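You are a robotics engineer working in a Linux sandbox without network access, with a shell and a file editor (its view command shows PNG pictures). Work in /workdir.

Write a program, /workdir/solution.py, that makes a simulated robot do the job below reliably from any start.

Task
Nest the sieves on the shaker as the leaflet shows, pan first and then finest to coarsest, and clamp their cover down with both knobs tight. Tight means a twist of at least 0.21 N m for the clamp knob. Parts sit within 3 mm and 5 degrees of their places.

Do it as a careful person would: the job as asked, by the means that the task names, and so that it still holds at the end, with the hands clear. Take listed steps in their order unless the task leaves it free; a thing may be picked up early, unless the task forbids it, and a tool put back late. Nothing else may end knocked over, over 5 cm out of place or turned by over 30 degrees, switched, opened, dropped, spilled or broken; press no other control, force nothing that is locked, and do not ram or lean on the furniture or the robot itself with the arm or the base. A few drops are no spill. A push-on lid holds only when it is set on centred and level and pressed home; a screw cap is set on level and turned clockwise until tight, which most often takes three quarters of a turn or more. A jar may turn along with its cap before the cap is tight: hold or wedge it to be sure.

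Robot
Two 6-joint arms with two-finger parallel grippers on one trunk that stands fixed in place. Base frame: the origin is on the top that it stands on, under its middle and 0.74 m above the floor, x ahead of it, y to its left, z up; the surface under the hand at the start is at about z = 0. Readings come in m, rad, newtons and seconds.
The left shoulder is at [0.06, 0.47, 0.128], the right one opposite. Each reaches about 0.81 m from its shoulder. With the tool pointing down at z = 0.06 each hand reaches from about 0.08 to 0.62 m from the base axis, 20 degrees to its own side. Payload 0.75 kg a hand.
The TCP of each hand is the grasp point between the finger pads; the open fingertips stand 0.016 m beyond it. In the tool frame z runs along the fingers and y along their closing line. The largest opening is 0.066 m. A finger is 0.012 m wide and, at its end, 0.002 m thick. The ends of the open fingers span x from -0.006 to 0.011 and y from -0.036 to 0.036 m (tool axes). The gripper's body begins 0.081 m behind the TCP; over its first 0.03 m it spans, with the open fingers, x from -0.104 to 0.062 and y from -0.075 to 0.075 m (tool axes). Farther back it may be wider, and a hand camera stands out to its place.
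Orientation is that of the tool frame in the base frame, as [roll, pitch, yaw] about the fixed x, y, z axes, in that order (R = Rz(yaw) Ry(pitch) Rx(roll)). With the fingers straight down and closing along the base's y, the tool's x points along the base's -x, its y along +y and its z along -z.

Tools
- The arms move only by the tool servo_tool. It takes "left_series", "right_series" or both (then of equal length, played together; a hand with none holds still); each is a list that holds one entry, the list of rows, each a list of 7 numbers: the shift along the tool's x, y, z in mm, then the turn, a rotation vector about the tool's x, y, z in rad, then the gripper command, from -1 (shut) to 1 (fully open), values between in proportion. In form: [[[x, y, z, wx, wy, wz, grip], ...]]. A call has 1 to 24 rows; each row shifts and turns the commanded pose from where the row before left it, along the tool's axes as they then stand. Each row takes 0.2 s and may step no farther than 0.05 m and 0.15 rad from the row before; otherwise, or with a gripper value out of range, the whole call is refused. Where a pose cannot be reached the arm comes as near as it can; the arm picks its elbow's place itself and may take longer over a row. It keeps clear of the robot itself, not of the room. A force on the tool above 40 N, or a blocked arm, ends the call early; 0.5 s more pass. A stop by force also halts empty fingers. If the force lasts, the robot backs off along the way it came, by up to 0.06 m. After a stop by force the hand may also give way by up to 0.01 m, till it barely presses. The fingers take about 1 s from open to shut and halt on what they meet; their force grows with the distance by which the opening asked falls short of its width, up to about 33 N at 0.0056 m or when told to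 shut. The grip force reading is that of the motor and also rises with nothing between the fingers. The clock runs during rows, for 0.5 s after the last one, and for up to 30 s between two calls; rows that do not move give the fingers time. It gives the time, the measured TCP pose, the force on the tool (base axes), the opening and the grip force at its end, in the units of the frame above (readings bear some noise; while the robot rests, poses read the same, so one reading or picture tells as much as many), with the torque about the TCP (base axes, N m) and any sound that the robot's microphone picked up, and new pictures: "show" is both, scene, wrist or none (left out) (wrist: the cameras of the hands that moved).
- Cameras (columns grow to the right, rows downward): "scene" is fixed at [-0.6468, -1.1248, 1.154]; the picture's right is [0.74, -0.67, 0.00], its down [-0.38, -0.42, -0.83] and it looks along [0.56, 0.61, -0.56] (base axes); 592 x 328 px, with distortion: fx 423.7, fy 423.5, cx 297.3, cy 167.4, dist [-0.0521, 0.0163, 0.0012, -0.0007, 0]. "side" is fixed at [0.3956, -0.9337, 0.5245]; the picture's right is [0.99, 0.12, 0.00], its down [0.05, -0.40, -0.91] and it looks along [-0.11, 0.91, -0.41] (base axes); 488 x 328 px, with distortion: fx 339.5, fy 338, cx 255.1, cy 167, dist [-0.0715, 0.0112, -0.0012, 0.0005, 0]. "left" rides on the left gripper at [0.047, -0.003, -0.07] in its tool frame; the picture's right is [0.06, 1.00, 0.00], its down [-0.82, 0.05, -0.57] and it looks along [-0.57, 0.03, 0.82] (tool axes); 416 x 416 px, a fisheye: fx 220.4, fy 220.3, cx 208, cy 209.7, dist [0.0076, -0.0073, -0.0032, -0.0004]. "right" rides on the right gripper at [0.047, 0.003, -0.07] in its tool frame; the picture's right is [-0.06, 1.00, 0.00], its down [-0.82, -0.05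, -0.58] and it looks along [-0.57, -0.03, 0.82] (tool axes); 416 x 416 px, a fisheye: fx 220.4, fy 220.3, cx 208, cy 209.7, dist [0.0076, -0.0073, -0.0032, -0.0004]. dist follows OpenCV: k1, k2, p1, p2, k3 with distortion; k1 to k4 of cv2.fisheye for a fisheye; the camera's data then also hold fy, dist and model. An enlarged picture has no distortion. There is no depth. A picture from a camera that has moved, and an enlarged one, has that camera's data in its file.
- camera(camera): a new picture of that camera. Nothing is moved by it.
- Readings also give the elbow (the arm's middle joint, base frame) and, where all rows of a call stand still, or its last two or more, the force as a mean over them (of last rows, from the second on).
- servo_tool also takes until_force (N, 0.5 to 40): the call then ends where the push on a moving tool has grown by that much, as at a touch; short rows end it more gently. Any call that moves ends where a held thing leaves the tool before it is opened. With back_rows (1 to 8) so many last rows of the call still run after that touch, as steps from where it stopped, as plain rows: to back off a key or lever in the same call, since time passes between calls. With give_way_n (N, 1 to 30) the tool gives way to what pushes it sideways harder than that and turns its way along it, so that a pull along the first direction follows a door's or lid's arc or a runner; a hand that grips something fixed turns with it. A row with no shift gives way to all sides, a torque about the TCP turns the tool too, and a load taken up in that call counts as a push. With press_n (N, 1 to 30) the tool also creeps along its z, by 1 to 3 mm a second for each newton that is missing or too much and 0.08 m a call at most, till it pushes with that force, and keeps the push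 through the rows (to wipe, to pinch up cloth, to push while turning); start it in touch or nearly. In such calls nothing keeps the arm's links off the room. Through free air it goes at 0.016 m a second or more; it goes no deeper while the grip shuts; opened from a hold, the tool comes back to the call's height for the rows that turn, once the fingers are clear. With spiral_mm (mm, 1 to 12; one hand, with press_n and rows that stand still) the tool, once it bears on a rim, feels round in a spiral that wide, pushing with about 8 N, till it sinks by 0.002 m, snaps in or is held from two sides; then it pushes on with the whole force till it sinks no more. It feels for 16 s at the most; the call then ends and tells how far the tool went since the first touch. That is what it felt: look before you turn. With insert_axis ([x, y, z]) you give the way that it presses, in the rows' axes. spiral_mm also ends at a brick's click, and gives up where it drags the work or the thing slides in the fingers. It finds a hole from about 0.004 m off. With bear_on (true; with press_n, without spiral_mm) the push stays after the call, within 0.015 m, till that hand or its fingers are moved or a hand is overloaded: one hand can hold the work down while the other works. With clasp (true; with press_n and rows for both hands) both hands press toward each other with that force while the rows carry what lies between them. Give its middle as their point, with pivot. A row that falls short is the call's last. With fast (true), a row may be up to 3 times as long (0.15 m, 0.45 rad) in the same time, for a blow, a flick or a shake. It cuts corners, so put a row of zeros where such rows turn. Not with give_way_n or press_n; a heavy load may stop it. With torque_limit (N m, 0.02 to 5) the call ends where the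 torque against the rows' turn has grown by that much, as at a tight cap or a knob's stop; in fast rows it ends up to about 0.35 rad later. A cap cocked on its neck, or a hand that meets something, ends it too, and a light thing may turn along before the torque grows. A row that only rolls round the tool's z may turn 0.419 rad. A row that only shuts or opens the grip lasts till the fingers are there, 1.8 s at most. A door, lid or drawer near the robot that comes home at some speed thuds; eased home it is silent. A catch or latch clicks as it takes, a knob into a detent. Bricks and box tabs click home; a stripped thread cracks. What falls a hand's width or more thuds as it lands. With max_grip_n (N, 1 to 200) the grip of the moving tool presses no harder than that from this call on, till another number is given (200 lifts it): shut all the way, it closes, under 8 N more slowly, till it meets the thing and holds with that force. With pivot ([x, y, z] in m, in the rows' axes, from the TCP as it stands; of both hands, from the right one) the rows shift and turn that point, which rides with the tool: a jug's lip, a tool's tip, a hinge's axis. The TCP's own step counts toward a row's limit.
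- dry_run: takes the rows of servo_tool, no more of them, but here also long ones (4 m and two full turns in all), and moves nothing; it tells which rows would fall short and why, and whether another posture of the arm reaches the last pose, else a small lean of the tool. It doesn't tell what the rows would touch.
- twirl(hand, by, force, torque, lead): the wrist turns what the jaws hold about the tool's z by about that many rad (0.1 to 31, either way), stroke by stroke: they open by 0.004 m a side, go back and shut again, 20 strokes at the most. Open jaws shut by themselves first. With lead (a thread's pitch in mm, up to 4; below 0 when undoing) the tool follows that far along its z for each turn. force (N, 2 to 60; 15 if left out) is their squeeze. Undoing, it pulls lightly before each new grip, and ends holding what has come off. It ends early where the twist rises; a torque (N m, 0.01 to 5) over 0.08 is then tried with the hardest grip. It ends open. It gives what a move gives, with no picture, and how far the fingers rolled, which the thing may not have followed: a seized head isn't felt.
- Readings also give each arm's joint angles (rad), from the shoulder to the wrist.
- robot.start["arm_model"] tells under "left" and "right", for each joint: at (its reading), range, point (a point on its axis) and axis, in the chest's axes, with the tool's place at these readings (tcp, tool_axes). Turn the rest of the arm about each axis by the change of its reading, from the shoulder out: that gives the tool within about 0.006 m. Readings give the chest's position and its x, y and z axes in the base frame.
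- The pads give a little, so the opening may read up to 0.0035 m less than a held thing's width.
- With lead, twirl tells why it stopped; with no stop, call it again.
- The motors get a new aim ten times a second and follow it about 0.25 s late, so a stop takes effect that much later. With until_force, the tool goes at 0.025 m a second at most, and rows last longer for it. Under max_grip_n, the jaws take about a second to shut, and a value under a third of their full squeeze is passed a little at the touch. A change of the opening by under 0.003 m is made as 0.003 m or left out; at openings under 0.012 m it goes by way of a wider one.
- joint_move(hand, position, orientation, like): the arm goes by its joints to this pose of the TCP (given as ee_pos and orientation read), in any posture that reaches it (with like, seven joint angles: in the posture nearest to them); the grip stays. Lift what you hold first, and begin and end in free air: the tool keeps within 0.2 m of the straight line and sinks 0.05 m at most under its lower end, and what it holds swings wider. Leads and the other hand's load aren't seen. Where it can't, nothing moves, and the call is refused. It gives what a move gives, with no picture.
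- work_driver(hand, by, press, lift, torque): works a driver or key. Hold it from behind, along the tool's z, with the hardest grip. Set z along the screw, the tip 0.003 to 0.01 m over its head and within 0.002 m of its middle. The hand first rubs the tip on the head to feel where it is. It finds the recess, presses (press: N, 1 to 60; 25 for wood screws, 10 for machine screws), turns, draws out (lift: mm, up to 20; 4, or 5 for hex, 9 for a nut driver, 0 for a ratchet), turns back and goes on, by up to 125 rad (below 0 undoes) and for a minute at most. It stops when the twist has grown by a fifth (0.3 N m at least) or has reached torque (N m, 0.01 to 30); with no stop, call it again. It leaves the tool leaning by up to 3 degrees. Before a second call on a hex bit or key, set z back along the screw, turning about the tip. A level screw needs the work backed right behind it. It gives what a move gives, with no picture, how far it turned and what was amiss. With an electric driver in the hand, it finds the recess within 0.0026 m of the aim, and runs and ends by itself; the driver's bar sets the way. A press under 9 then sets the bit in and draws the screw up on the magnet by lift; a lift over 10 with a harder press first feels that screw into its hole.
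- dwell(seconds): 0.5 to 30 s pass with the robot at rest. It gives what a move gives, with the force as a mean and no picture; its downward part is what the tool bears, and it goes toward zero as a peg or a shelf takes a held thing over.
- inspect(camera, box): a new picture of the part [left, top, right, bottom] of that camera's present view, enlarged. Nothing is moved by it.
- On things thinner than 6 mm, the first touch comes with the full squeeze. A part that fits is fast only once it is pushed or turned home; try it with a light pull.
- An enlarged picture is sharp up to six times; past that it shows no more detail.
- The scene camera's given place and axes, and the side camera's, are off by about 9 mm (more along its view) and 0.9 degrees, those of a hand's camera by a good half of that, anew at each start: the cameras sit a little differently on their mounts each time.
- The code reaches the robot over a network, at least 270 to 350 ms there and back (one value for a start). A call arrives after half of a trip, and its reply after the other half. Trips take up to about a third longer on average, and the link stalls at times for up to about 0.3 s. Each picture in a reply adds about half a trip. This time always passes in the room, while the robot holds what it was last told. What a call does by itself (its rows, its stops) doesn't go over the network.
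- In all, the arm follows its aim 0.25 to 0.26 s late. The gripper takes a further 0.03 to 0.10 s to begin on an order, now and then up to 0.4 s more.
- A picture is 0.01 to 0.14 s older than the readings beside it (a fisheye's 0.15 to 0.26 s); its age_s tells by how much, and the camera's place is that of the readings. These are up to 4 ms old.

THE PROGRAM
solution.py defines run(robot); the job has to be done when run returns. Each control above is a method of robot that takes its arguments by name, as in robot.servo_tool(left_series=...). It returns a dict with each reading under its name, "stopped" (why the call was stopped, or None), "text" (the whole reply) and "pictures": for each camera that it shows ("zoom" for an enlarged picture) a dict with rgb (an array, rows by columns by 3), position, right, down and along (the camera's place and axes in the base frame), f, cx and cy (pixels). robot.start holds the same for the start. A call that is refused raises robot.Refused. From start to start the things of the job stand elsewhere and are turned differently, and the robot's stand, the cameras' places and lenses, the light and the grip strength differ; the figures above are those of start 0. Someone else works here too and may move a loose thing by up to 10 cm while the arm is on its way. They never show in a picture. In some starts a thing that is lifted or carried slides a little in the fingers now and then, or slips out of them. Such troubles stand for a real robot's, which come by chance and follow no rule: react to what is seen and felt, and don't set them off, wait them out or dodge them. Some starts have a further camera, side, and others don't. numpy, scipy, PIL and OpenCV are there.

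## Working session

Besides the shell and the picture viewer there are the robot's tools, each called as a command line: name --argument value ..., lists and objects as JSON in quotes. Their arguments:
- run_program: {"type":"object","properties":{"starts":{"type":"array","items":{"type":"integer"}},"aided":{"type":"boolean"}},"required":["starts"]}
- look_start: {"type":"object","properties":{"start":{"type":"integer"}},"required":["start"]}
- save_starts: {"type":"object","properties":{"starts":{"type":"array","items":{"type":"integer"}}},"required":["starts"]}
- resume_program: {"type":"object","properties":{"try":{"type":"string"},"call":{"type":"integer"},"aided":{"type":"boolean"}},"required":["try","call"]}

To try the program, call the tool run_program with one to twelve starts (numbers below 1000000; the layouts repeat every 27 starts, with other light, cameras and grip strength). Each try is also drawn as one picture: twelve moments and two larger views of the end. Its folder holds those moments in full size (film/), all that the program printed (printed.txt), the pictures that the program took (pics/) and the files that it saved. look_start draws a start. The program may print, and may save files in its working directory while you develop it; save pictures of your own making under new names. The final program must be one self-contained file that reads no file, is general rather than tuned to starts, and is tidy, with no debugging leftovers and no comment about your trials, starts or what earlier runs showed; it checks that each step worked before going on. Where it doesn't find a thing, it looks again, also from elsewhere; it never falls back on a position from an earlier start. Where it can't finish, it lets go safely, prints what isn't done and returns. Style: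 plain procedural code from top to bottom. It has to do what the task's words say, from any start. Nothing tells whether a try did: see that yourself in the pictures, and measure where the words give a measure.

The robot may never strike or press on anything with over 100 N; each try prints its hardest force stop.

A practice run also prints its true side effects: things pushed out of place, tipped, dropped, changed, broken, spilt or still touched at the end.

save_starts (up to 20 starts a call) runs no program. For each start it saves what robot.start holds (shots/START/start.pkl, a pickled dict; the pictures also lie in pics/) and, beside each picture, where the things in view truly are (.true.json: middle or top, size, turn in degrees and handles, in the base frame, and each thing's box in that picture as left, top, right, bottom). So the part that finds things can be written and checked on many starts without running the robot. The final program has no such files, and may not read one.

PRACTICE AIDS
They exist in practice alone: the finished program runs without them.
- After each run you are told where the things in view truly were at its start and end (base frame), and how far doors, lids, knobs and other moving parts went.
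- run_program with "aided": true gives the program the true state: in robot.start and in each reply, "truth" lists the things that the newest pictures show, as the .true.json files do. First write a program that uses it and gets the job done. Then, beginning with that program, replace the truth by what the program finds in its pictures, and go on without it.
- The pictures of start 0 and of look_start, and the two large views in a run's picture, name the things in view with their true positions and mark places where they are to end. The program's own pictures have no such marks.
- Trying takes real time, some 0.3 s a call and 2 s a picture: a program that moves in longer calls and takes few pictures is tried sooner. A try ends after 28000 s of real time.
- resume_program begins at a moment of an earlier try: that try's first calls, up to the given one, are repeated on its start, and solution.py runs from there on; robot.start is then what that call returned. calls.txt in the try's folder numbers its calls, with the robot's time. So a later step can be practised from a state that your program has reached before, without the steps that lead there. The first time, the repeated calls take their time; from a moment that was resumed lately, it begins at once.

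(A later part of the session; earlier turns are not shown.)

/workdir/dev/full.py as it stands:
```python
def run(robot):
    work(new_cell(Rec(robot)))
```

```bash
cd /workdir; wc -l src/*.py dev/rec.py dev/full.py; cat src/h_job.py
```

```text
   97 src/a_kin.py
   86 src/b_pic.py
  120 src/c_find.py
  228 src/d_fit.py
  187 src/e_room.py
  317 src/f_move.py
  269 src/g_carry.py
  408 src/h_job.py
   68 dev/rec.py
    2 dev/full.py
 1782 total
# ---------------------------------------------------------------- the nest

NEST = ("pan",) + SIEVES + ("cover",)
# The height of each part's bottom above the table when it is in place.
LEVEL = dict(zip(NEST, 0.0655 + 0.022 * np.arange(7) + [0, 0, 0, 0, 0, 0, 0.004]), bar=0.2105)
THREAD_START, KNOB_DOWN, PITCH = 0.23, 0.2225, 0.00125
# How far from its place a part may be seen: aside, in height and in lean.
LEEWAY = {"pan": (0.0028, 0.005, 0.045), "sieve": (0.0028, 0.005, 0.045), "cover": (0.0028, 0.005, 0.045),
          "bar": (0.005, 0.006, 0.06), "knob": (0.006, 0.006, 0.2)}


def place_of(cell, name):
    """The pose at which a part is to be let go."""
    shaker = cell.things["shaker"]
    if name in KNOBS:
        return shaker["p"] + shaker["R"] @ [0, (2 * KNOBS.index(name) - 1) * ROD_APART, THREAD_START], shaker["R"]
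    return shaker["p"] + LEVEL[name] * UP, shaker["R"] @ rz(np.pi / 2)


def sits(cell, name):
    """Whether a part was seen in its place. If so, it is noted as level there."""
    thing, (p, R) = cell.things[name], place_of(cell, name)
    off = thing["p"] - p
    if (np.array([np.linalg.norm(off[:2]), abs(off[2]), lean(thing)]) > LEEWAY[kind_of(name)]).any():
        return False
    thing.update(p=p + off * [1, 1, 0] * (name in NEST), R=R)
    return True


def let_go(cell, hand):
    """Let go of a part on the shaker and look at it. Tells whether it sits right."""
    name = cell.arm[hand].load["name"]
    release(cell, hand)
    set_opening(cell, hand, OPEN)
    view = snapshot(cell, hand)
    seen = refit([view], cell.errors, cell.things[name], UNSURE)
    log("   placed", name, ((seen["p"] - place_of(cell, name)[0]) * 1e3).round(1), "lean %.1f" % np.degrees(lean(seen)), round(seen["match"], 2), seen["count"])
    keep(cell, [view], [seen])
    if seen["match"] < SEEN:
        forget(cell, name)
        return False
    cell.things[name] = seen
    return sits(cell, name)


def seat_in_nest(cell, hand, goal):
    """Lower a part into the one below, aimed by what the same picture shows of both, and centre it on the shaker."""
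    name = cell.arm[hand].load["name"]
    below = cell.things[(("shaker",) + NEST)[NEST.index(name)]]
    middle, R = carry(cell, hand, goal, 0.028)
    for attempt in range(5):
        view = hidden_by(measure_load(cell, hand), cell.errors, load_pose(cell, hand))
        seen = refit([view], cell.errors, below, np.diag([0.002, 0.002, 0.0015, 1e-4, 1e-4, 1e-4]), 6)
        shift = (seen["p"] - below["p"]) * (seen["match"] > 0.35)
        mouth = np.append((below["p"] + shift)[:2], middle[2] + shift[2])
        inward = (middle + shift / 2 - mouth) * [1, 1, 0]
        inward /= max(1, np.linalg.norm(inward) / 0.0015)
        stray = cell.random.normal(size=3) * [0.0006, 0.0006, 0] * min(attempt, 2)
        log("   below", (shift * 1e3).round(1), round(seen["match"], 2), seen["count"], "mouth", ((mouth - middle) * 1e3).round(1), "inward", (inward * 1e3).round(1))
        lower_to(cell, hand, mouth + inward / 3 + stray + 0.0125 * UP, R, 0.005, 0.0009)
        log("   above", ((load_pose(cell, hand)["p"] - mouth) * 1e3).round(1))
        lower_to(cell, hand, mouth + inward + 0.002 * UP, R, 0.003)
        measure_load(cell, hand)
        log("   down", ((load_pose(cell, hand)["p"] - mouth) * 1e3).round(1), "lean %.1f" % np.degrees(lean(load_pose(cell, hand))), cell.arm[hand].force)
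        if load_pose(cell, hand)["p"][2] < mouth[2] + 0.0075:
            lower_to(cell, hand, mouth + inward + 0.0015 * UP, R, 0.003, 0.0008, height=0.0013)
        log("   centred", ((load_pose(cell, hand)["p"] - mouth) * 1e3).round(1))
        if load_pose(cell, hand)["p"][2] < mouth[2] + (0.003 if name == "cover" else 0.004):
            return let_go(cell, hand)
        rise(cell, hand, 0.022)
    raise Trouble(f"the {name} does not go into the nest")


# ---------------------------------------------------------------- the clamp

def feel_down(cell, hand):
    """Press the load on what has caught it and feel round in a spiral till it drops."""
    arm = cell.arm[hand]
    relax(cell, hand)
    down = forward(AS_READ[hand], arm.aim)[1].T @ -UP
    send(cell, hand, [arm.aim] * 5, strict=False, press_n=8, spiral_mm=5, insert_axis=down.tolist())
    arm.lost = True
    log("   spiral", [(k, v) for k, v in cell.robot.last.items() if "touch" in k], (cell.robot.last["stopped"] or "")[30:80])


def on_rods(cell, hand):
    """Whether the load has a rod through each of its holes."""
    load = load_pose(cell, hand)
    aside = np.linalg.norm((load["p"] - place_of(cell, load["name"])[0])[:2])
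    highest = load["p"][2] + (load["name"] == "bar") * ROD_APART * abs(load["R"][2, 0])
    log("   rods: aside %.1f middle %.1f highest %.1f" % (aside * 1e3, (load["p"][2] - ROD_TOP) * 1e3, (highest - ROD_TOP) * 1e3))
    return load["name"] not in NEST and aside < 0.008 and highest < ROD_TOP - 0.004


def thread_on(cell, hand, aim, R):
    """Lower the load over the tips of the rods, aimed at this point. If it does not go on, lift it again."""
    top = np.append(aim[:2], ROD_TOP)
    lower_to(cell, hand, top + 0.004 * UP, R, 0.003, 0.0009, lean=0.018)
    log("   above", ((load_pose(cell, hand)["p"] - top) * 1e3).round(1))
    lower_to(cell, hand, top - 0.012 * UP, R, 0.003)
    measure_load(cell, hand)
    if not on_rods(cell, hand):
        feel_down(cell, hand)
        measure_load(cell, hand)
    if on_rods(cell, hand):
        log("   on", ((load_pose(cell, hand)["p"] - top) * 1e3).round(1))
        return True
    lower_to(cell, hand, np.append(load_pose(cell, hand)["p"][:2], ROD_TOP + 0.011), R, 0.003)
    return False


def seat_bar(cell, hand, goal):
    """Thread the bar over both rods and down onto the cover."""
    p, R = carry(cell, hand, goal, ROD_TOP + 0.01 - goal[0][2])
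    for twist in (0, 0.008, -0.008, 0.016, -0.016):
        measure_load(cell, hand)
        if thread_on(cell, hand, p, rz(twist) @ R):
            lower_to(cell, hand, np.append(load_pose(cell, hand)["p"][:2], p[2] - 0.001), rz(twist) @ R, 0.003)
            log("   down", ((load_pose(cell, hand)["p"] - p) * 1e3).round(1))
            if load_pose(cell, hand)["p"][2] > p[2] + 0.012:
                feel_down(cell, hand)
            return let_go(cell, hand)
    raise Trouble("the bar does not go over the rods")


def bar_shift(cell, view, point):
    """By how much a view shows a point that is fixed to the bar off its known place."""
    bar = cell.things["bar"]
    seen = refit([view], cell.errors, bar, np.diag([0.002, 0.002, 0.002, 0.01, 0.01, 0.005]), 6)
    shift = seen["p"] + seen["R"] @ bar["R"].T @ (point - bar["p"]) - point
    log("   bar", (shift * 1e3).round(1), round(seen["match"], 2), seen["count"])
    keep(cell, [view], [seen])
    return shift * (seen["match"] > 0.35)


def seat_knob(cell, hand, goal):
    """Slide a knob over its rod, down to where the thread begins."""
    p, R = carry(cell, hand, goal, ROD_TOP + 0.012 - THREAD_START)
    for trust in (0.5, 0, 1, 0.5):
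        view = hidden_by(measure_load(cell, hand), cell.errors, load_pose(cell, hand))
        if thread_on(cell, hand, p + trust * bar_shift(cell, view, p), R):
            return let_go(cell, hand)
    raise Trouble("the knob does not go over its rod")


def wrench(cell, name):
    """How to turn a knob on its rod: the hand, its tilt, and the headings at which a stroke begins and ends."""
    yaws, best = np.radians(np.arange(0, 360, 5)), (0,)
    for hand in HANDS:
        for tilt in TILTS[TILTS > 0.3]:
            R = leaning(yaws, tilt + 0 * yaws)
            point = np.append(cell.things[name]["p"][:2], LEVEL["bar"] + 0.012) + GRIPS["knob"][0][0]
            merits = ease(cell, hand, name, point - R @ PAD, R, 0.012) * (1 - 0.8 * abs(tilt - 0.55))
            for steps in (9, 18, 27):
                worst = np.min([np.roll(merits, k) for k in range(steps + 1)], 0)
                merit = worst.max() * steps ** 0.8
                if merit > best[0]:
                    best = merit, hand, tilt, yaws[worst.argmax()], yaws[worst.argmax()] - yaws[steps]
    if best[0] <= 0:
        raise Trouble("the knob is out of reach")
    log("wrench", name, best[:2], np.degrees(best[2:]), "call", cell.robot.n)
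    return SimpleNamespace(name=name, **dict(zip(("hand", "tilt", "start", "end"), best[1:])))


def arc(cell, way, a, b, sink=0.0):
    """The true joint angles that swing the hand round its knob from one heading to another."""
    R = leaning(np.linspace(a, b, 30), np.full(30, way.tilt))
    point = cell.things[way.name]["p"] + GRIPS["knob"][0][0] - np.linspace(0, sink, 30)[:, None] * UP
    return posture(cell, way.hand, point - R @ PAD, R)


def measure_gap(cell, way):
    """Measure where the knob between the open fingers is. Gives how far it has yet to go down to the level bar."""
    view, knob = snapshot(cell, way.hand), cell.things[way.name]
    views = [unmasked(view), unmasked(close_up(cell, view, knob["p"] + 0.012 * UP, 0.026))]
    seen = refit(views, cell.errors, knob, np.diag([0.002, 0.002, 0.003, 0.004, 0.004, 1e-4]))
    keep(cell, views[1:], [seen])
    log("   gap %.2f" % ((seen["p"][2] - KNOB_DOWN) * 1e3), ((seen["p"] - cell.things["shaker"]["p"]) * 1e3).round(1), round(seen["match"], 2))
    if seen["match"] < SEEN:
        forget(cell, way.name)
        raise Trouble("the knob is not seen on its rod")
    knob["p"] = seen["p"]
    return seen["p"][2] - KNOB_DOWN


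def reach_knob(cell, way):
    """Put the open fingers round a knob, ready for a stroke."""
    hand, arm = way.hand, cell.arm[way.hand]
    p, R = forward(root_of(cell, hand), arc(cell, way, way.start, way.start)[0])
    arm.opening = OPEN
    travel(cell, hand, posture(cell, hand, p + 0.022 * UP, R))
    line(cell, hand, p, R, 0.006)


def swing_back(cell, way, yaw):
    """Open the fingers and swing them back to the start of a stroke."""
    cell.arm[way.hand].opening = GRIPS["knob"][1]
    follow(cell, way.hand, [arc(cell, way, yaw, way.start)], 0.036)


def twist(cell, way):
    """The torque about the knob's axis against tightening, as the hand reads it."""
    arm = cell.arm[way.hand]
    return (arm.torque + np.cross(tool(cell, way.hand)[0] - cell.things[way.name]["p"], arm.force))[2]


def present_yaw(cell, way):
    return way.start + wrap(heading(tool(cell, way.hand)[1][:, 2]) - way.start + 1) - 1


def run_down(cell, way, leave):
    """Spin a knob down till this gap is left under it, or it bears on the bar."""
    hand, arm, stroke = way.hand, cell.arm[way.hand], way.start - way.end
    drop, gap = PITCH * stroke / (2 * np.pi), measure_gap(cell, way)
    for _ in range(14):
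        count = min(int((gap - leave) / drop + 0.5), int(0.003 / drop))
        if count <= 0:
            return
        swing_back(cell, way, way.start)
        for _ in range(count):
            arm.opening = 0
            free = follow(cell, hand, [arc(cell, way, way.start, way.end, 0.002)], 0.036, strict=False, torque_limit=0.3)
            log("      stroke", free, "%.2f" % twist(cell, way), arm.width, truth_of(cell))
            if not free:
                set_opening(cell, hand, GRIPS["knob"][1])
            swing_back(cell, way, present_yaw(cell, way))
            if not free:
                break
            cell.things[way.name]["p"] = cell.things[way.name]["p"] - drop * UP
        gap = measure_gap(cell, way)
        if not free and gap < 0.001:
            return
    raise Trouble("the knob does not run down its thread")


TIGHT = 0.34


def tighten(cell, way):
    """Turn a knob in small steps till the twist shows it tight. Gives how far it went."""
    hand, arm, went, step = way.hand, cell.arm[way.hand], 0.0, np.radians(7.5)
    follow(cell, hand, [arc(cell, way, way.start, way.start - 3 * step)], 0.036)
    swing_back(cell, way, way.start - 3 * step)
    for _ in range(10):
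        idle, arm.opening, seen = -twist(cell, way), 0, []
        for yaw in np.arange(way.start, way.end + step / 2, -step):
            follow(cell, hand, [arc(cell, way, yaw, yaw - step)], 0.02)
            went += step
            seen.append((round(float(twist(cell, way) - idle), 2), arm.width))
            if twist(cell, way) - idle > TIGHT:
                log("   tight", "idle %.2f" % idle, seen, truth_of(cell))
                set_opening(cell, hand, GRIPS["knob"][1])
                return went
        log("   loose", "idle %.2f" % idle, seen, truth_of(cell))
        swing_back(cell, way, way.end)
    raise Trouble("the knob does not get tight")


def run_knob(cell, name, leave):
    way = wrench(cell, name)
    reach_knob(cell, way)
    run_down(cell, way, leave)
    rise(cell, way.hand, 0.025)
    return True


def tighten_knobs(cell):
    """Tighten the knobs in turn, till one that was tight before still is."""
    ways = [wrench(cell, name) for name in KNOBS[::-1]]
    for count, way in enumerate(ways * 4):
        reach_knob(cell, way)
        if measure_gap(cell, way) > 0.0025:
            run_down(cell, way, 0)
        went = tighten(cell, way)
        rise(cell, way.hand, 0.025)
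        if count >= 2 and went < 0.5:
            return True
    return False


# ---------------------------------------------------------------- the job

def find_things(cell):
    cell.things.clear()
    cell.missing.clear()
    study_shaker(cell, survey(cell))
    find_missing(cell)
    if cell.things[KNOBS[0]]["p"][1] > cell.things[KNOBS[1]]["p"][1]:
        cell.things.update({a: dict(cell.things[b], name=a) for a, b in (KNOBS, KNOBS[::-1])})
    return True


def fetch_clamp(cell):
    """Move the bar or a knob into the open now if it would be hard to get at with the nest in place."""
    find_missing(cell)
    later = SimpleNamespace(**dict(vars(cell), things={"shaker": cell.things["shaker"]}))
    for name in ("red", "bar"):
        later.things[name] = dict(zip(("p", "R"), place_of(cell, name)))
    for name in KNOBS + ("bar",):
        there = pose(cell.things[name])
        if access(later, name, there).max() < 0.004 and access(cell, name, there).max() > 0:
            move_aside(cell, name, cell.things["shaker"]["p"])
    return True


def put(cell, name, seat):
    """Take a part toward its place; seat does the last of it. Tells whether the part then sits right."""
    find_missing(cell)
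    goal = place_of(cell, name)
    if np.linalg.norm(cell.things[name]["p"] - goal[0]) < 0.03:
        cell.things[name] = look_round(cell, name, cell.things[name]) or cell.things[name]
        if sits(cell, name):
            return True
    culprit = in_the_way(cell, name)
    if culprit:
        log("in the way", culprit)
        move_aside(cell, culprit, cell.things[name]["p"])
    hand, hold, stop = plan(cell, name, goal)
    pick(cell, hand, name, hold)
    if stop:
        set_down(cell, hand, stop)
        return False
    return seat(cell, hand, goal)


# The first knob stops short of the bar, since one knob alone would tip it.
STEPS = ([("find the parts", find_things, ()), ("get the clamp within reach", fetch_clamp, ())]
         + [(f"nest the {name}", put, (name, seat_in_nest)) for name in NEST]
         + [("lay the bar", put, ("bar", seat_bar))] + [(f"put on {name}", put, (name, seat_knob)) for name in KNOBS]
         + [(f"run down {name}", run_knob, (name, gap)) for name, gap in zip(KNOBS, (0.0008, 0))]
         + [("tighten the knobs", tighten_knobs, ())])


def recover(cell):
    """Get the hand that is out empty and clear of the things round it."""
    for hand, arm in cell.arm.items():
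        if arm.parked:
            continue
        note(cell, cell.robot.dwell(seconds=1.0))
        if arm.load and arm.width < EMPTY:
            name = arm.load["name"]
            cell.things[name], arm.load = load_pose(cell, hand), None
            forget(cell, name)
        if not arm.load:
            set_opening(cell, hand, max(arm.opening, min(arm.width + 0.02, OPEN)))
            rise(cell, hand, 0.04)
            arm.opening = OPEN
        elif on_rods(cell, hand):
            release(cell, hand)
        else:
            rise(cell, hand, 0.03)
            unload(cell, hand)


def insist(cell, tries, step, *arguments):
    """Try a step till it tells that it is done; after trouble, get clear first. Gives what is still amiss, if any."""
    amiss, troubled = "it did not come right", False
    for _ in range(tries):
        try:
            if troubled:
                recover(cell)
                troubled = False
            if step(cell, *arguments):
                return None
        except (Trouble, cell.robot.Refused) as trouble:
            log("TROUBLE", trouble, "call", cell.robot.n)
            amiss, troubled = str(trouble), True
    return amiss


def empty_hands(cell):
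    if any(arm.load or arm.opening < OPEN for arm in cell.arm.values()):
        recover(cell)
    return True


def stand_clear(cell):
    for hand in HANDS:
        if cell.arm[hand].load:
            let_down(cell, hand)
        park(cell, hand)
    return True


def new_cell(robot):
    """All that is known about the robot and the things round it."""
    cell = SimpleNamespace(robot=robot, things={}, missing={}, tint={}, random=np.random.default_rng(0),
                           caution=0.0, errors={hand: np.zeros(ERRORS) for hand in HANDS},
                           mount={hand: camera_mount(robot.start, hand) for hand in HANDS},
                           arm={hand: SimpleNamespace(opening=OPEN, sent=OPEN, load=None, lost=True, parked=True)
                                for hand in HANDS})
    note(cell, robot.start)
    return cell


def work(cell, first=0):
    for k, (title, step, arguments) in list(enumerate(STEPS))[first:]:
        amiss = insist(cell, 8, step, *arguments)
        if amiss:
            print(f"Not done: {', '.join(entry[0] for entry in STEPS[k:])} ({amiss}).")
            break
        save(cell, k)
    else:
        print("The nest is clamped and both knobs are tight.")
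    insist(cell, 4, empty_hands)
    amiss = insist(cell, 5, stand_clear)
    if amiss:
        print(f"Not done: take the hands clear ({amiss}).")
```

```bash
cd /workdir; cat src/g_carry.py
```

```text
# ---------------------------------------------------------------- picking and carrying

PAD = np.array([0.0025, 0, 0.009])
# Where the pads meet each thing, in its own axes, and how wide the fingers are opened for it.
RIM_GRIPS = [(0, 0.0487, 0.0235), (0, -0.0487, 0.0235)], 0.026
GRIPS = {"sieve": RIM_GRIPS, "pan": RIM_GRIPS, "cover": ([(0, 0, 0.021)], 0.04), "knob": ([(0, 0, 0.0145)], 0.044),
         "bar": ([(x, 0, 0.011) for x in (-0.07, -0.05, -0.03, 0, 0.03, 0.05, 0.07)], 0.049)}
TILTS = np.radians(np.arange(-45, 51, 5))
EMPTY = 0.0005


def compose(a, b):
    """The pose b, given in the frame a, as seen from outside. Each may be one pose or many."""
    return a[0] + (a[1] @ b[0][..., None])[..., 0], a[1] @ b[1]


def invert(a):
    return -a[1].T @ a[0], a[1].T


def pose(thing):
    return thing["p"], thing["R"]


def holds(name):
    """Ways to hold a thing: poses of the tool in its axes, how well each is liked, and which are steady.

    The others, the bar by an end or a knob askew, only serve to get a thing out of a cramped place."""
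    ways = [(*point, tilt, 0) for point in GRIPS[kind_of(name)][0] for tilt in TILTS]
    if name in KNOBS:
        ways += [(0, 0, 0.0145 + 0.009 * abs(roll), tilt, roll) for roll in (-0.4, -0.22, 0.22, 0.4) for tilt in TILTS[7:18]]
    points, tilts, rolls = np.array(ways)[:, :3], *np.array(ways)[:, 3:].T
    R = Rotation.from_rotvec(np.outer(rolls, [1, 0, 0])).as_matrix() @ leaning(0 * tilts, tilts)
    liking = (1 - 0.45 * np.abs(tilts - 0.45) - 3 * (tilts - 0.72).clip(0)) * (1 - 150 * points[:, 0] ** 2 - abs(rolls))
    return (points - R @ PAD, R), liking, (np.abs(points[:, 0]) < 0.04) & (rolls == 0)


def turned_holds(name, hold):
    """A hold, or many, in all the turns about the thing's upright axis that come to the same."""
    turns = rz(np.radians(np.arange(0, 360, {"bar": 180, "knob": 5}.get(kind_of(name), 10))))
    return compose((np.zeros(3), turns), (hold[0][..., None, :], hold[1][..., None, :, :]))


def ease(cell, hand, name, p, R, height):
    """How roomy and how well within reach these tool poses are, also when raised; zero where they won't do."""
    merit = np.full(p.shape[:-1], 0.03)
    for lifted, opening in ((height, OPEN), (0, GRIPS[kind_of(name)][1])):
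        q = posture(cell, hand, p + lifted * UP, R)
        merit = np.minimum(merit, 0.1 * slack(hand, q - cell.errors[hand][:6]) - 0.0015)
        live = merit > 0
        gap = clearance(cell, hand, q[live], opening, grasping=name)
        merit[live] = np.minimum(merit[live], np.maximum(gap - 0.002, 0.2 * (gap + 0.004)))
    return merit.clip(0) * (1 - 0.1 * (np.abs(q[..., 5]) - 1.2).clip(0) - 0.7 * (1.1 - q[..., 2]).clip(0, 1))


def access(cell, name, place):
    """The ease of each hold on a thing at this pose, by hand, hold and turn."""
    ways, liking, steady = holds(name)
    p, R = compose(place, turned_holds(name, ways))
    if place[0][2] > 0.05:
        liking = liking * steady
    return np.array([ease(cell, hand, name, p, R, 0.04) for hand in HANDS]) * liking[:, None]


def link(a, b):
    """For each hand and hold, how well it serves at two places with this access."""
    a, b = a.max(2), b.max(2)
    return np.minimum(a, b) * (1 + 10 * (a + b))


def free_spots(cell, name, count):
    """Poses on the open table, within the arms' reach, where a thing can be set down."""
    spots = cell.random.uniform([0.12, -0.5, 0.004], [0.55, 0.5, 0.004], (1500, 3))
    size = {"bar": 0.1, "knob": 0.03}.get(kind_of(name), 0.055)
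    room = distance(obstacles(cell, [name])[1:], spots) - size
    spots = spots[room > min(0.04, np.percentile(room, 90))][:count] * [1, 1, 0]
    return [(spot, rz(cell.random.uniform(0, np.pi))) for spot in spots]


def plan(cell, name, goal):
    """The hand and hold with which to take a thing, and a stop on the table if no hold serves well all the way."""
    here, there = access(cell, name, pose(cell.things[name])), access(cell, name, goal)
    merits, stop = link(here, there), None
    best = 1.7 * merits.max()
    if merits.max() < 0.012:
        for spot in free_spots(cell, name, 60 if name == "bar" else 25):
            midway = access(cell, name, spot)
            first, second = link(here, midway), link(midway, there).max()
            merit = min(first.max(), second) + 0.01 * second
            if merit > best and second > 1.7 * link(here, there).max():
                best, merits, stop = merit, first, spot
    if merits.max() <= 0:
        raise Trouble(f"the {name} is out of reach")
    k, way = np.unravel_index(merits.argmax(), merits.shape)
    p, R = turned_holds(name, holds(name)[0])
    turn = here[k, way].argmax()
    log(name, HANDS[k], "merit %.4f" % merits.max(), "tilt", np.degrees(np.arcsin(holds(name)[0][1][way][0, 2])).round(), "stop", stop and stop[0], "call", cell.robot.n)
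    return HANDS[k], (p[way, turn], R[way, turn]), stop


def in_the_way(cell, name):
    """The loose thing, if any, that keeps the hands from this one."""
    thing = cell.things[name]
    best, culprit = 2 * access(cell, name, pose(thing)).max() + 0.002, None
    if best > 0.01:
        return None
    for near in list(cell.things.values()):
        if near["name"] not in (name, "shaker") and near["p"][2] < 0.02 and np.linalg.norm(near["p"] - thing["p"]) < 0.25:
            del cell.things[near["name"]]
            merit = access(cell, name, pose(thing)).max()
            cell.things[near["name"]] = near
            if merit > best and access(cell, near["name"], pose(near)).max() > 0:
                best, culprit = merit, near["name"]
    return culprit


def move_aside(cell, name, away_from):
    """Set a thing down in the open, where it is easy to take again."""
    here = access(cell, name, pose(cell.things[name]))
    spots = [spot for spot in free_spots(cell, name, 30) if np.linalg.norm(spot[0] - away_from) > 0.22]
    if not spots:
        raise Trouble(f"there is no room for the {name}")
    easy = [access(cell, name, spot) for spot in spots]
    goal = spots[np.argmax([link(here, there).max() * there.max((1, 2)).sum() for there in easy])]
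    hand, hold, stop = plan(cell, name, goal)
    pick(cell, hand, name, hold)
    set_down(cell, hand, stop or goal)


def check_place(cell, hand, name):
    """Measure where a thing stands, from the hand above it."""
    view, thing = snapshot(cell, hand), cell.things[name]
    seen = refit([view], cell.errors, thing, UNSURE if thing["p"][2] > 0.005 else NEARLY_THERE)
    log("   hover", name, ((seen["p"] - thing["p"]) * 1e3).round(1), round(seen["match"], 2), seen["count"])
    keep(cell, [view], [seen])
    if seen["match"] < SEEN:
        forget(cell, name)
        raise Trouble(f"the {name} is not where it was")
    cell.things[name] = seen


def load_pose(cell, hand):
    """The load as a thing in the room."""
    load = cell.arm[hand].load
    p, R = compose(tool(cell, hand), pose(load))
    return dict(load, p=p, R=R)


def in_fingers(cell, hand, slide, swing):
    """How far the load may be off its guess if it can slide between the pads and swing about them."""
    p, R = tool(cell, hand)
    lever = load_pose(cell, hand)["p"] - p - R @ PAD
    turns = R * [0.025, swing, 0.025]
    return np.block([[R * [slide, 0.0012, slide], np.cross(turns.T, lever).T], [np.zeros((3, 3)), turns]])


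def measure_load(cell, hand, strict=True):
    """Measure how the load sits in the fingers. Gives the view. If strict, it must be seen as well as felt."""
    arm, view = cell.arm[hand], snapshot(cell, hand)
    guess, views = load_pose(cell, hand), [view]
    if guess["name"] in KNOBS:
        views = [unmasked(view), unmasked(close_up(cell, view, guess["p"] + 0.012 * UP, 0.024))]
    seen = refit(views, cell.errors, guess, in_fingers(cell, hand, 0.0025, 0.06))
    if seen["match"] < 0.7:
        slid = refit(views, cell.errors, guess, in_fingers(cell, hand, 0.007, 0.25), 60)
        seen = slid if slid["match"] > seen["match"] + 0.05 else seen
    log("   load", ((seen["p"] - guess["p"]) * 1e3).round(1), "turn", np.degrees(rotvec(seen["R"] @ guess["R"].T)).round(1), round(seen["match"], 2), seen["count"], "width", arm.width)
    keep(cell, views, [seen])
    if arm.width < EMPTY or (strict and seen["match"] < SEEN):
        raise Trouble(f"the {guess['name']} is not in the fingers as it should be")
    if seen["match"] >= SEEN:
        p, R = compose(invert(tool(cell, hand)), pose(seen))
        arm.load = dict(name=seen["name"], p=p, R=R)
    return view


def pick(cell, hand, name, hold):
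    arm = cell.arm[hand]
    p, R = compose(pose(cell.things[name]), hold)
    arm.opening = OPEN
    travel(cell, hand, posture(cell, hand, p + 0.04 * UP, R))
    check_place(cell, hand, name)
    p, R = compose(pose(cell.things[name]), hold)
    arm.opening = GRIPS[kind_of(name)][1]
    line(cell, hand, p + 0.022 * UP, R, 0.01)
    settle(cell, hand, p + 0.022 * UP, R, PAD[None], 0.002, 0.003)
    line(cell, hand, p, R, 0.006)
    settle(cell, hand, p, R, PAD[None], 0.0015, 0.0015, tries=4)
    set_opening(cell, hand, 0)
    p, R = compose(invert(tool(cell, hand)), pose(cell.things.pop(name)))
    arm.load = dict(name=name, p=p, R=R)
    rise(cell, hand, 0.04)
    measure_load(cell, hand)


def holding_at(cell, hand, p, R):
    """The tool pose that brings the load to this pose."""
    return compose((p, R), invert(pose(cell.arm[hand].load)))


def carry(cell, hand, goal, height):
    """Carry the load to this height above a pose, or a turn of it that comes to the same. Gives the pose taken.

    It stays level on the way unless there is no such path."""
    load = cell.arm[hand].load
    p, R = compose(goal, turned_holds(load["name"], invert(pose(load))))
    merits = ease(cell, hand, load["name"], p, R, height)
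    merits *= 1 - 0.03 * np.abs(posture(cell, hand, p, R) - joints(cell, hand)).sum(1)
    best = np.argsort(-merits)[:min(3, (merits > 0).sum())]
    for level, k in [(level, k) for level in (True, False) for k in best]:
        above = p[k] + height * UP, R[k]
        try:
            legs = level_route(cell, hand, *above) if level else free_route(cell, hand, posture(cell, hand, *above))
        except Trouble:
            continue
        if not level: log("   not level")
        follow(cell, hand, legs, 0.02)
        return compose((p[k], R[k]), pose(load))
    raise Trouble(f"the {load['name']} cannot be set there as it is held")


def lower_to(cell, hand, p, R, step, within=None, **bounds):
    """Bring the load straight to a pose, to within so much if that is given."""
    line(cell, hand, *holding_at(cell, hand, p, R), step)
    if within:
        load = cell.arm[hand].load
        ends = np.outer((1, -1), load["R"][:, 0]) * (ROD_APART if load["name"] == "bar" else 0)
        settle(cell, hand, *holding_at(cell, hand, p, R), load["p"] + ends, within, **bounds)


def release(cell, hand):
    """Let go of the load where it is, and lift the fingers clear."""
    arm, thing = cell.arm[hand], load_pose(cell, hand)
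    arm.load, cell.things[thing["name"]] = None, thing
    set_opening(cell, hand, GRIPS[kind_of(thing["name"])][1])
    rise(cell, hand, 0.038)
    arm.opening = OPEN


def set_down(cell, hand, spot):
    """Set the load on the table."""
    name = cell.arm[hand].load["name"]
    p, R = carry(cell, hand, spot, 0.04)
    measure_load(cell, hand, strict=False)
    lower_to(cell, hand, p + 0.01 * UP, R, 0.008)
    lower_to(cell, hand, p - 0.002 * UP, R, 0.003)
    release(cell, hand)
    cell.things[name].update(p=cell.things[name]["p"] * [1, 1, 0], R=R)


def unload(cell, hand):
    """Set the load on the table, at the nearest roomy spot that it can be carried to."""
    load = cell.arm[hand].load
    spots, ways = free_spots(cell, load["name"], 150), turned_holds(load["name"], invert(pose(load)))
    merits = [min(ease(cell, hand, load["name"], *compose(spot, ways), 0.04).max(), 0.02)
              - 0.01 * np.linalg.norm(spot[0] - tool(cell, hand)[0]) for spot in spots]
    set_down(cell, hand, spots[cell.random.choice(np.argsort(merits)[-4:])])


def let_down(cell, hand):
    """Lower the load straight onto what is under it, and let go."""
    load, drops = load_pose(cell, hand), np.arange(0, 0.5, 0.002)
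    spheres = load_spheres(load["name"])
    middles = spheres[:, :3] @ load["R"].T + load["p"] - drops[:, None, None] * UP
    rests = (distance(obstacles(cell), middles) < spheres[:, 3]).any(1)
    lower_to(cell, hand, load["p"] - drops[rests.argmax()] * UP, load["R"], 0.005)
    release(cell, hand)
```

```bash
cd /workdir; cat src/f_move.py
```

```text
# ---------------------------------------------------------------- moving

def note(cell, reply):
    """Keep the readings of a reply."""
    for hand, arm in cell.arm.items():
        if hand + "_joint angles" in reply:
            arm.q = inverse(AS_READ[hand], *read_pose(reply, hand))
            arm.width = reply[hand + "_gripper_width"]
            arm.force, arm.torque = np.array(reply[hand + "_force"]), np.array(reply[hand + "_wrist_torque"])
    return reply


def friction(q):
    """By how much each joint's aim must lead it: a share for its weight, and one toward the way it moves."""
    weight = 0.021 * np.sin(q[1] + BEND) + 0.01 * np.sin(q[1] + q[2])
    return (np.array([0, -weight, -0.0095, 0, -0.003, 0]),
            np.array([0.004, 0.0065 + 0.28 * abs(weight), 0.0095, 0.004, 0.004, 0.005]))


def shorten(hand, first, aims):
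    """Split the steps between aims that would be too long for one row."""
    out = []
    for a, b in zip([first, *aims], aims):
        (p0, R0), (p1, R1) = forward(AS_READ[hand], a), forward(AS_READ[hand], b)
        count = int(max(np.linalg.norm(p1 - p0) / 0.046, np.linalg.norm(rotvec(R1 @ R0.T)) / 0.138)) + 1
        out.extend(np.linspace(a, b, count + 1)[1:])
    return out


def send(cell, hand, aims, strict=True, **options):
    """Run the arm through these aims, given as joint readings. Tells whether it ran them all.

    A new opening of the fingers gets a row of its own first. If strict, a stop is trouble."""
    arm, rows = cell.arm[hand], []
    aims = [arm.aim] * (arm.opening != arm.sent) + shorten(hand, arm.aim, aims)
    p0, R0 = forward(AS_READ[hand], arm.aim)
    for p, R in zip(*forward(AS_READ[hand], np.array(aims))):
        rows.append([*(R0.T @ (p - p0) * 1000).tolist(), *rotvec(R0.T @ R).tolist(), 2 * arm.opening / OPEN - 1])
        p0, R0 = p, R
    arm.sent = arm.opening
    for first in range(0, len(rows), 24):
        reply = note(cell, cell.robot.servo_tool(**{hand + "_series": [rows[first:first + 24]]}, **options))
        remarks = [key for key in reply if "out of reach" in key or "leant on" in key]
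        if any("leant on" in remark for remark in remarks):
            cell.caution = min(cell.caution + 0.005, 0.02)
        if reply["stopped"] or remarks:
            arm.aim, arm.lost = arm.q, True
            if strict:
                raise Trouble(f"the {hand} arm fell short: {reply['stopped'] or remarks[0]}")
            return False
    arm.aim = aims[-1]
    return True


def jump(cell, hand, q):
    """Go by the joints to these readings, which also makes the aim known again."""
    arm, (p, R) = cell.arm[hand], forward(AS_READ[hand], q)
    arm.side = np.sign(q - arm.q) * (np.abs(q - arm.q) > 0.04)
    orientation = Rotation.from_matrix(R).as_euler("xyz")
    note(cell, cell.robot.joint_move(hand=hand, position=p.tolist(), orientation=orientation.tolist()))
    arm.aim, arm.lost = q, False


def relax(cell, hand):
    """Aim the arm at where it is."""
    jump(cell, hand, cell.arm[hand].q + friction(cell.arm[hand].q)[0])


def follow(cell, hand, legs, step=0.028, trim=0.0, **options):
    """Follow legs of true joint angles in rows of this length, leading each joint by its friction.

    Up to trim of the error that the joints now show is made up for as well."""
    arm, aims = cell.arm[hand], []
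    if arm.lost:
        relax(cell, hand)
        trim = 0.0
    last, (lead, band) = arm.q, friction(arm.q)
    bias = (arm.aim - arm.q - lead - band * arm.side).clip(-trim, trim)
    for leg in legs:
        p, R = forward(AS_READ[hand], leg)
        turned = Rotation.from_matrix(R[1:] @ np.swapaxes(R[:-1], 1, 2)).magnitude() if len(leg) > 1 else []
        rows = np.cumsum([0, *np.maximum(np.linalg.norm(np.diff(p, axis=0), axis=1), np.multiply(turned, 0.28)) / step])
        for at in np.linspace(0, rows[-1], max(int(np.ceil(rows[-1])), 1) + 1)[1:]:
            q = np.array([np.interp(at, rows, column) for column in leg.T]) - cell.errors[hand][:6]
            moves = np.abs(q - last) > 0.002
            arm.side, last = np.where(moves, np.sign(q - last), arm.side), np.where(moves, q, last)
            lead, band = friction(q)
            aims.append(q + lead + band * arm.side + bias)
    return send(cell, hand, aims, **options)


def line(cell, hand, p, R, step=0.015, trim=0.015):
    """Move the tool straight to a pose."""
    p0, R0 = tool(cell, hand)
    share = np.linspace(0, 1, 25)[:, None]
    turns = Rotation.from_rotvec(share * rotvec(R @ R0.T)).as_matrix()
    leg = posture(cell, hand, p0 + share * (p - p0), turns @ R0)
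    if slack(hand, leg[-1] - cell.errors[hand][:6]) < -0.008:
        raise Trouble("out of reach")
    follow(cell, hand, [leg], step, trim)


def rise(cell, hand, height, step=0.008):
    """Move the tool straight up, as far as the arm's reach allows."""
    p, R = tool(cell, hand)
    tops = p + np.linspace(0, height, 11)[:, None] * UP
    within = slack(hand, posture(cell, hand, tops, R) - cell.errors[hand][:6]) > 0
    if within.any():
        line(cell, hand, tops[within][-1], R, step, 0.0)


def settle(cell, hand, p, R, points, within, height=0.002, lean=0.025, tries=6):
    """Work off the last error of the tool's pose, with the small joints where they can do it.

    within bounds the level error of these points of the tool frame, height their mean height and lean the turn."""
    arm, goal = cell.arm[hand], p + points @ R.T

    def miss(q):
        at, turned = forward(root_of(cell, hand), q)
        off = goal - at - points @ turned.T
        return np.concatenate([off[:, :2].ravel() / within / len(off) ** 0.5, [off[:, 2].mean() / height],
                               rotvec(R @ turned.T) / lean])

    def size(error):
        return max(np.linalg.norm(error[:-4]), abs(error[-4]), np.linalg.norm(error[-3:]))

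    for _ in range(tries):
        q = joints(cell, hand)
        error = miss(q)
        DEBUG.setdefault("settle", []).append(float(round(size(error), 1)))
        if size(error) < 1:
            return
        J = np.stack([error - miss(q + step) for step in np.eye(6) * 1e-6], 1) / 1e-6
        for used in ([3, 4, 5], [2, 3, 4, 5], [0, 3, 4, 5], [0, 2, 3, 4, 5], [1, 2, 3, 4, 5], [0, 1, 2, 3, 4, 5]):
            change = np.zeros(6)
            change[used] = np.linalg.solve(J[:, used].T @ J[:, used] + 300 * np.eye(len(used)), J[:, used].T @ error)
            if size(error - J @ change) < 0.8:
                break
        side = np.where(np.abs(change) > 0.001, np.sign(change), arm.side)
        aim = arm.aim + 0.8 * change.clip(-0.03, 0.03) * (side * change > 0) + 0.6 * friction(q)[1] * (side - arm.side)
        arm.side = side
        send(cell, hand, [aim] * 3)


def set_opening(cell, hand, opening):
    arm = cell.arm[hand]
    arm.opening = opening
    send(cell, hand, [arm.aim], strict=False)


def travel(cell, hand, goal):
    """Take the empty hand to these true joint angles. Only one arm is out at a time."""
    park(cell, other(hand))
    arm = cell.arm[hand]
    arm.parked = False
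    follow(cell, hand, free_route(cell, hand, goal))


def park(cell, hand):
    arm = cell.arm[hand]
    if not arm.parked:
        follow(cell, hand, free_route(cell, hand, mirrored(hand, PARKED)))
        arm.parked = True


# ---------------------------------------------------------------- looking

def snapshot(cell, hand):
    """A picture from a hand's camera, once the arm has come to rest."""
    note(cell, cell.robot.dwell(seconds=0.5))
    view = make_view(hand, cell.mount[hand], cell.robot.camera(camera=hand)["pictures"][hand])
    return develop(view, cell.tint[hand]) if hand in cell.tint else view


def close_up(cell, view, point, radius):
    """An enlarged picture of a point that the present wide view shows."""
    place, axes = eye(view, cell.errors[view["hand"]])
    half = int(np.clip(view["f"] * radius / np.linalg.norm(point - place), 35, 150))
    u, v = np.clip(lens(view, (point - place) @ axes), half + 1, len(view["rgb"]) - half - 2).astype(int).tolist()
    picture = cell.robot.inspect(camera=view["hand"], box=[u - half, v - half, u + half, v + half])["pictures"]["zoom"]
    return develop(make_view(view["hand"], view["mount"], picture), cell.tint[view["hand"]])


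def viewpoints(cell, hand, point, count, far, low, skip=()):
    """Well spread, free postures from which a hand's camera sees a point: up to that far, from above that angle."""
    (offset, _), random, drawn = cell.mount[hand], cell.random.uniform, 3000
    toward = leaning(random(-np.pi, np.pi, drawn), np.pi / 2 - random(low, low + 1.1, drawn).clip(None, 1.5))
    places = point - toward[..., 2] * random(far - 0.09, far, (drawn, 1))
    R = toward @ rz(random(-1.2, 1.2, drawn)) @ ry(random(-0.05, 0.25, drawn))
    q = posture(cell, hand, places - R @ offset, R)
    usable = (slack(hand, q) > 0.15) & (q[:, 2] > 0.9)
    q, places = q[usable], places[usable]
    rays = places[:, None] + (point - places)[:, None] * np.linspace(0, 0.85, 20)[:, None]
    usable = (clearance(cell, hand, q, OPEN) > 0.03) & (distance(obstacles(cell, skip), rays).min(1) > 0.003)
    q, marks = q[usable], np.hstack([places, 0.06 * q])[usable]
    chosen = [np.linalg.norm(q - joints(cell, hand), axis=1).argmin()] if len(q) and count else []
    while 0 < len(chosen) < count:
        chosen.append(np.linalg.norm(marks[:, None] - marks[chosen], axis=2).min(1).argmax())
    return q[chosen]


SURVEY = np.array([[-0.29, -0.44, 2.17, 0.57, 1.36, -1.02], [0.55, -0.06, 1.32, -0.28, 2.02, -1.19],
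                   [0.68, 0.23, 1.02, 0.26, 1.47, -0.8], [1.19, -0.29, 1.7, -0.13, 1.95, 0.07],
                   [1.0, 0.0, 1.24, 0.35, 1.68, 1.17], [1.01, -0.27, 1.74, 0.27, 1.73, 1.33],
                   [0.59, -0.26, 1.63, 0.37, 1.88, 0.66], [0.3, 0.21, 0.97, 0.31, 2.08, 0.83]])
KNOBS = ("knob 1", "knob 2")
LOOSE = ("bar",) + SIEVES + ("cover", "pan") + KNOBS
LEAST_LIKENESS = {"bar": 0.45, "sieve": 0.07, "cover": 0.3, "pan": 0.45, "knob": 0.5, "shaker": 0.45}
SEEN = 0.42
NEARLY_THERE = np.diag([0.004, 0.004, 0.001, 0.005, 0.005, 0.03])
UNSURE = np.diag([0.003, 0.003, 0.003, 0.07, 0.07, 0.03])


def convincing(thing):
    return thing["match"] > 0.43 and thing["likeness"] > LEAST_LIKENESS[kind_of(thing["name"])]


def find_leaflet(views, errors, things):
    """The near right corner of the leaflet's foot: the paper is the largest patch that is bluer than the table."""
    blue = blend([overhead(v, errors[v["hand"]], 0.005) for v in views], lambda F: F[..., 2])
    beyond = GRID - things["shaker"]["p"]
    paper = (blue > 0.07) & uncovered(things.values()) & (beyond[..., 0] > 0) & (np.abs(beyond[..., 1] - 0.3) < 0.3)
    paper = cv2.morphologyEx(paper.astype(np.uint8), cv2.MORPH_OPEN, np.ones((5, 5), np.uint8))
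    labels = cv2.connectedComponents(paper)[1]
    patch = GRID[labels == np.bincount(labels.ravel(), minlength=2)[1:].argmax() + 1]
    if len(patch) < 500:
        raise Trouble("the leaflet was not found")
    x = np.percentile(patch[:, 0], 0.5)
    return np.array([x, patch[patch[:, 0] < x + 0.06, 1].min()]) - 0.005


def survey(cell):
    """Look the table over with both hands; find the things and the arms' errors."""
    views = []
    for hand in HANDS:
        taken = []
        for q in SURVEY:
            jump(cell, hand, mirrored(hand, q))
            taken.append(snapshot(cell, hand))
        jump(cell, hand, mirrored(hand, PARKED))
        cell.tint[hand] = table_tint(taken)
        views += [develop(view, cell.tint[hand]) for view in taken]
    cell.errors = rough_errors(views)
    for names, windows in ((LOOSE[:6], [4, 3, 2, 1.5]), (("shaker",) + LOOSE[6:], [2, 1.5, 1.2, 1])):
        for name in names:
            cell.things[name] = search(views, cell.errors, name, uncovered(cell.things.values()))
        calibrate(views, list(cell.things.values()), cell.errors, windows)
    cell.leaflet = find_leaflet(views, cell.errors, cell.things)
    return views


def study_shaker(cell, views):
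    """Look closely at the shaker from several sides, to know it and the arms' errors best where it counts."""
    shaker = cell.things["shaker"]
    for hand in HANDS:
        for q in viewpoints(cell, hand, shaker["p"] + 0.13 * UP, 3, 0.26, 0.1, ["shaker"]):
            travel(cell, hand, q)
            view = snapshot(cell, hand)
            views += [view, close_up(cell, view, shaker["p"] + 0.07 * UP, 0.065)]
    calibrate(views, list(cell.things.values()), cell.errors, [2, 1.5, 1.2, 1, 1, 1])
    for name in LOOSE:
        thing = fit(views, cell.errors, cell.things[name], [1.2])
        log("survey", name, thing["p"][:2], round(thing["likeness"], 2), round(thing["match"], 2))
        if not convincing(thing):
            forget(cell, name)


def forget(cell, name):
    """Note that a thing is no longer where it was thought to be."""
    cell.missing[name] = cell.things.pop(name)


def look_round(cell, name, guess):
    """Measure a thing that is near this pose, from two sides. Gives None if it is not seen there."""
    views = []
    for hand in sorted(HANDS, key=lambda h: cell.arm[h].parked):
        for q in viewpoints(cell, hand, guess["p"] + 0.01 * UP, 2 - len(views), 0.22, 0.5, [name]):
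            travel(cell, hand, q)
            views.append(snapshot(cell, hand))
    seen = refit(views, cell.errors, guess, 2.5 * UNSURE, 60) if views else dict(guess, match=0)
    log("   round", name, ((seen["p"] - guess["p"]) * 1e3).round(1), "lean %.1f" % np.degrees(lean(seen)), round(seen["match"], 2))
    keep(cell, views, [seen])
    return seen if seen["match"] > SEEN else None


def look_on_table(cell, name, spot):
    """Find a thing on the table: first round a spot, then everywhere. Gives None if it is not found."""
    hands, views = sorted(HANDS, key=lambda hand: np.linalg.norm(spot - SHOULDER[hand])), []
    rounds = [(hand, viewpoints(cell, hand, spot + 0.02 * UP, 2, 0.33, 0.7), 0.17) for hand in hands]
    for hand in hands:
        postures = mirrored(hand, SURVEY)
        rounds.append((hand, postures[clearance(cell, hand, postures, OPEN) > 0.02], 1))
    for hand, postures, radius in rounds:
        for q in postures:
            travel(cell, hand, q)
            views.append(snapshot(cell, hand))
        if len(postures):
            free = uncovered(cell.things.values()) & (np.linalg.norm(GRID - spot, axis=2) < radius)
            thing = search(views, cell.errors, name, free)
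            log("   look_for", name, thing["p"], round(thing["likeness"], 2), round(thing["match"], 2))
            keep(cell, views[-len(postures):][:2], [thing])
            if convincing(thing):
                return thing
    return None


def find_missing(cell):
    """Look again for each thing whose place is not known, also up on the shaker if it was last there."""
    for name, last in list(cell.missing.items()):
        thing = None
        if np.linalg.norm((last["p"] - cell.things["shaker"]["p"])[:2]) < 0.1 and last["p"][2] > 0.05:
            thing = look_round(cell, name, last)
        thing = thing or look_on_table(cell, name, last["p"] * [1, 1, 0])
        if not thing:
            raise Trouble(f"the {name} was not found")
        cell.things[name] = thing
        del cell.missing[name]
```

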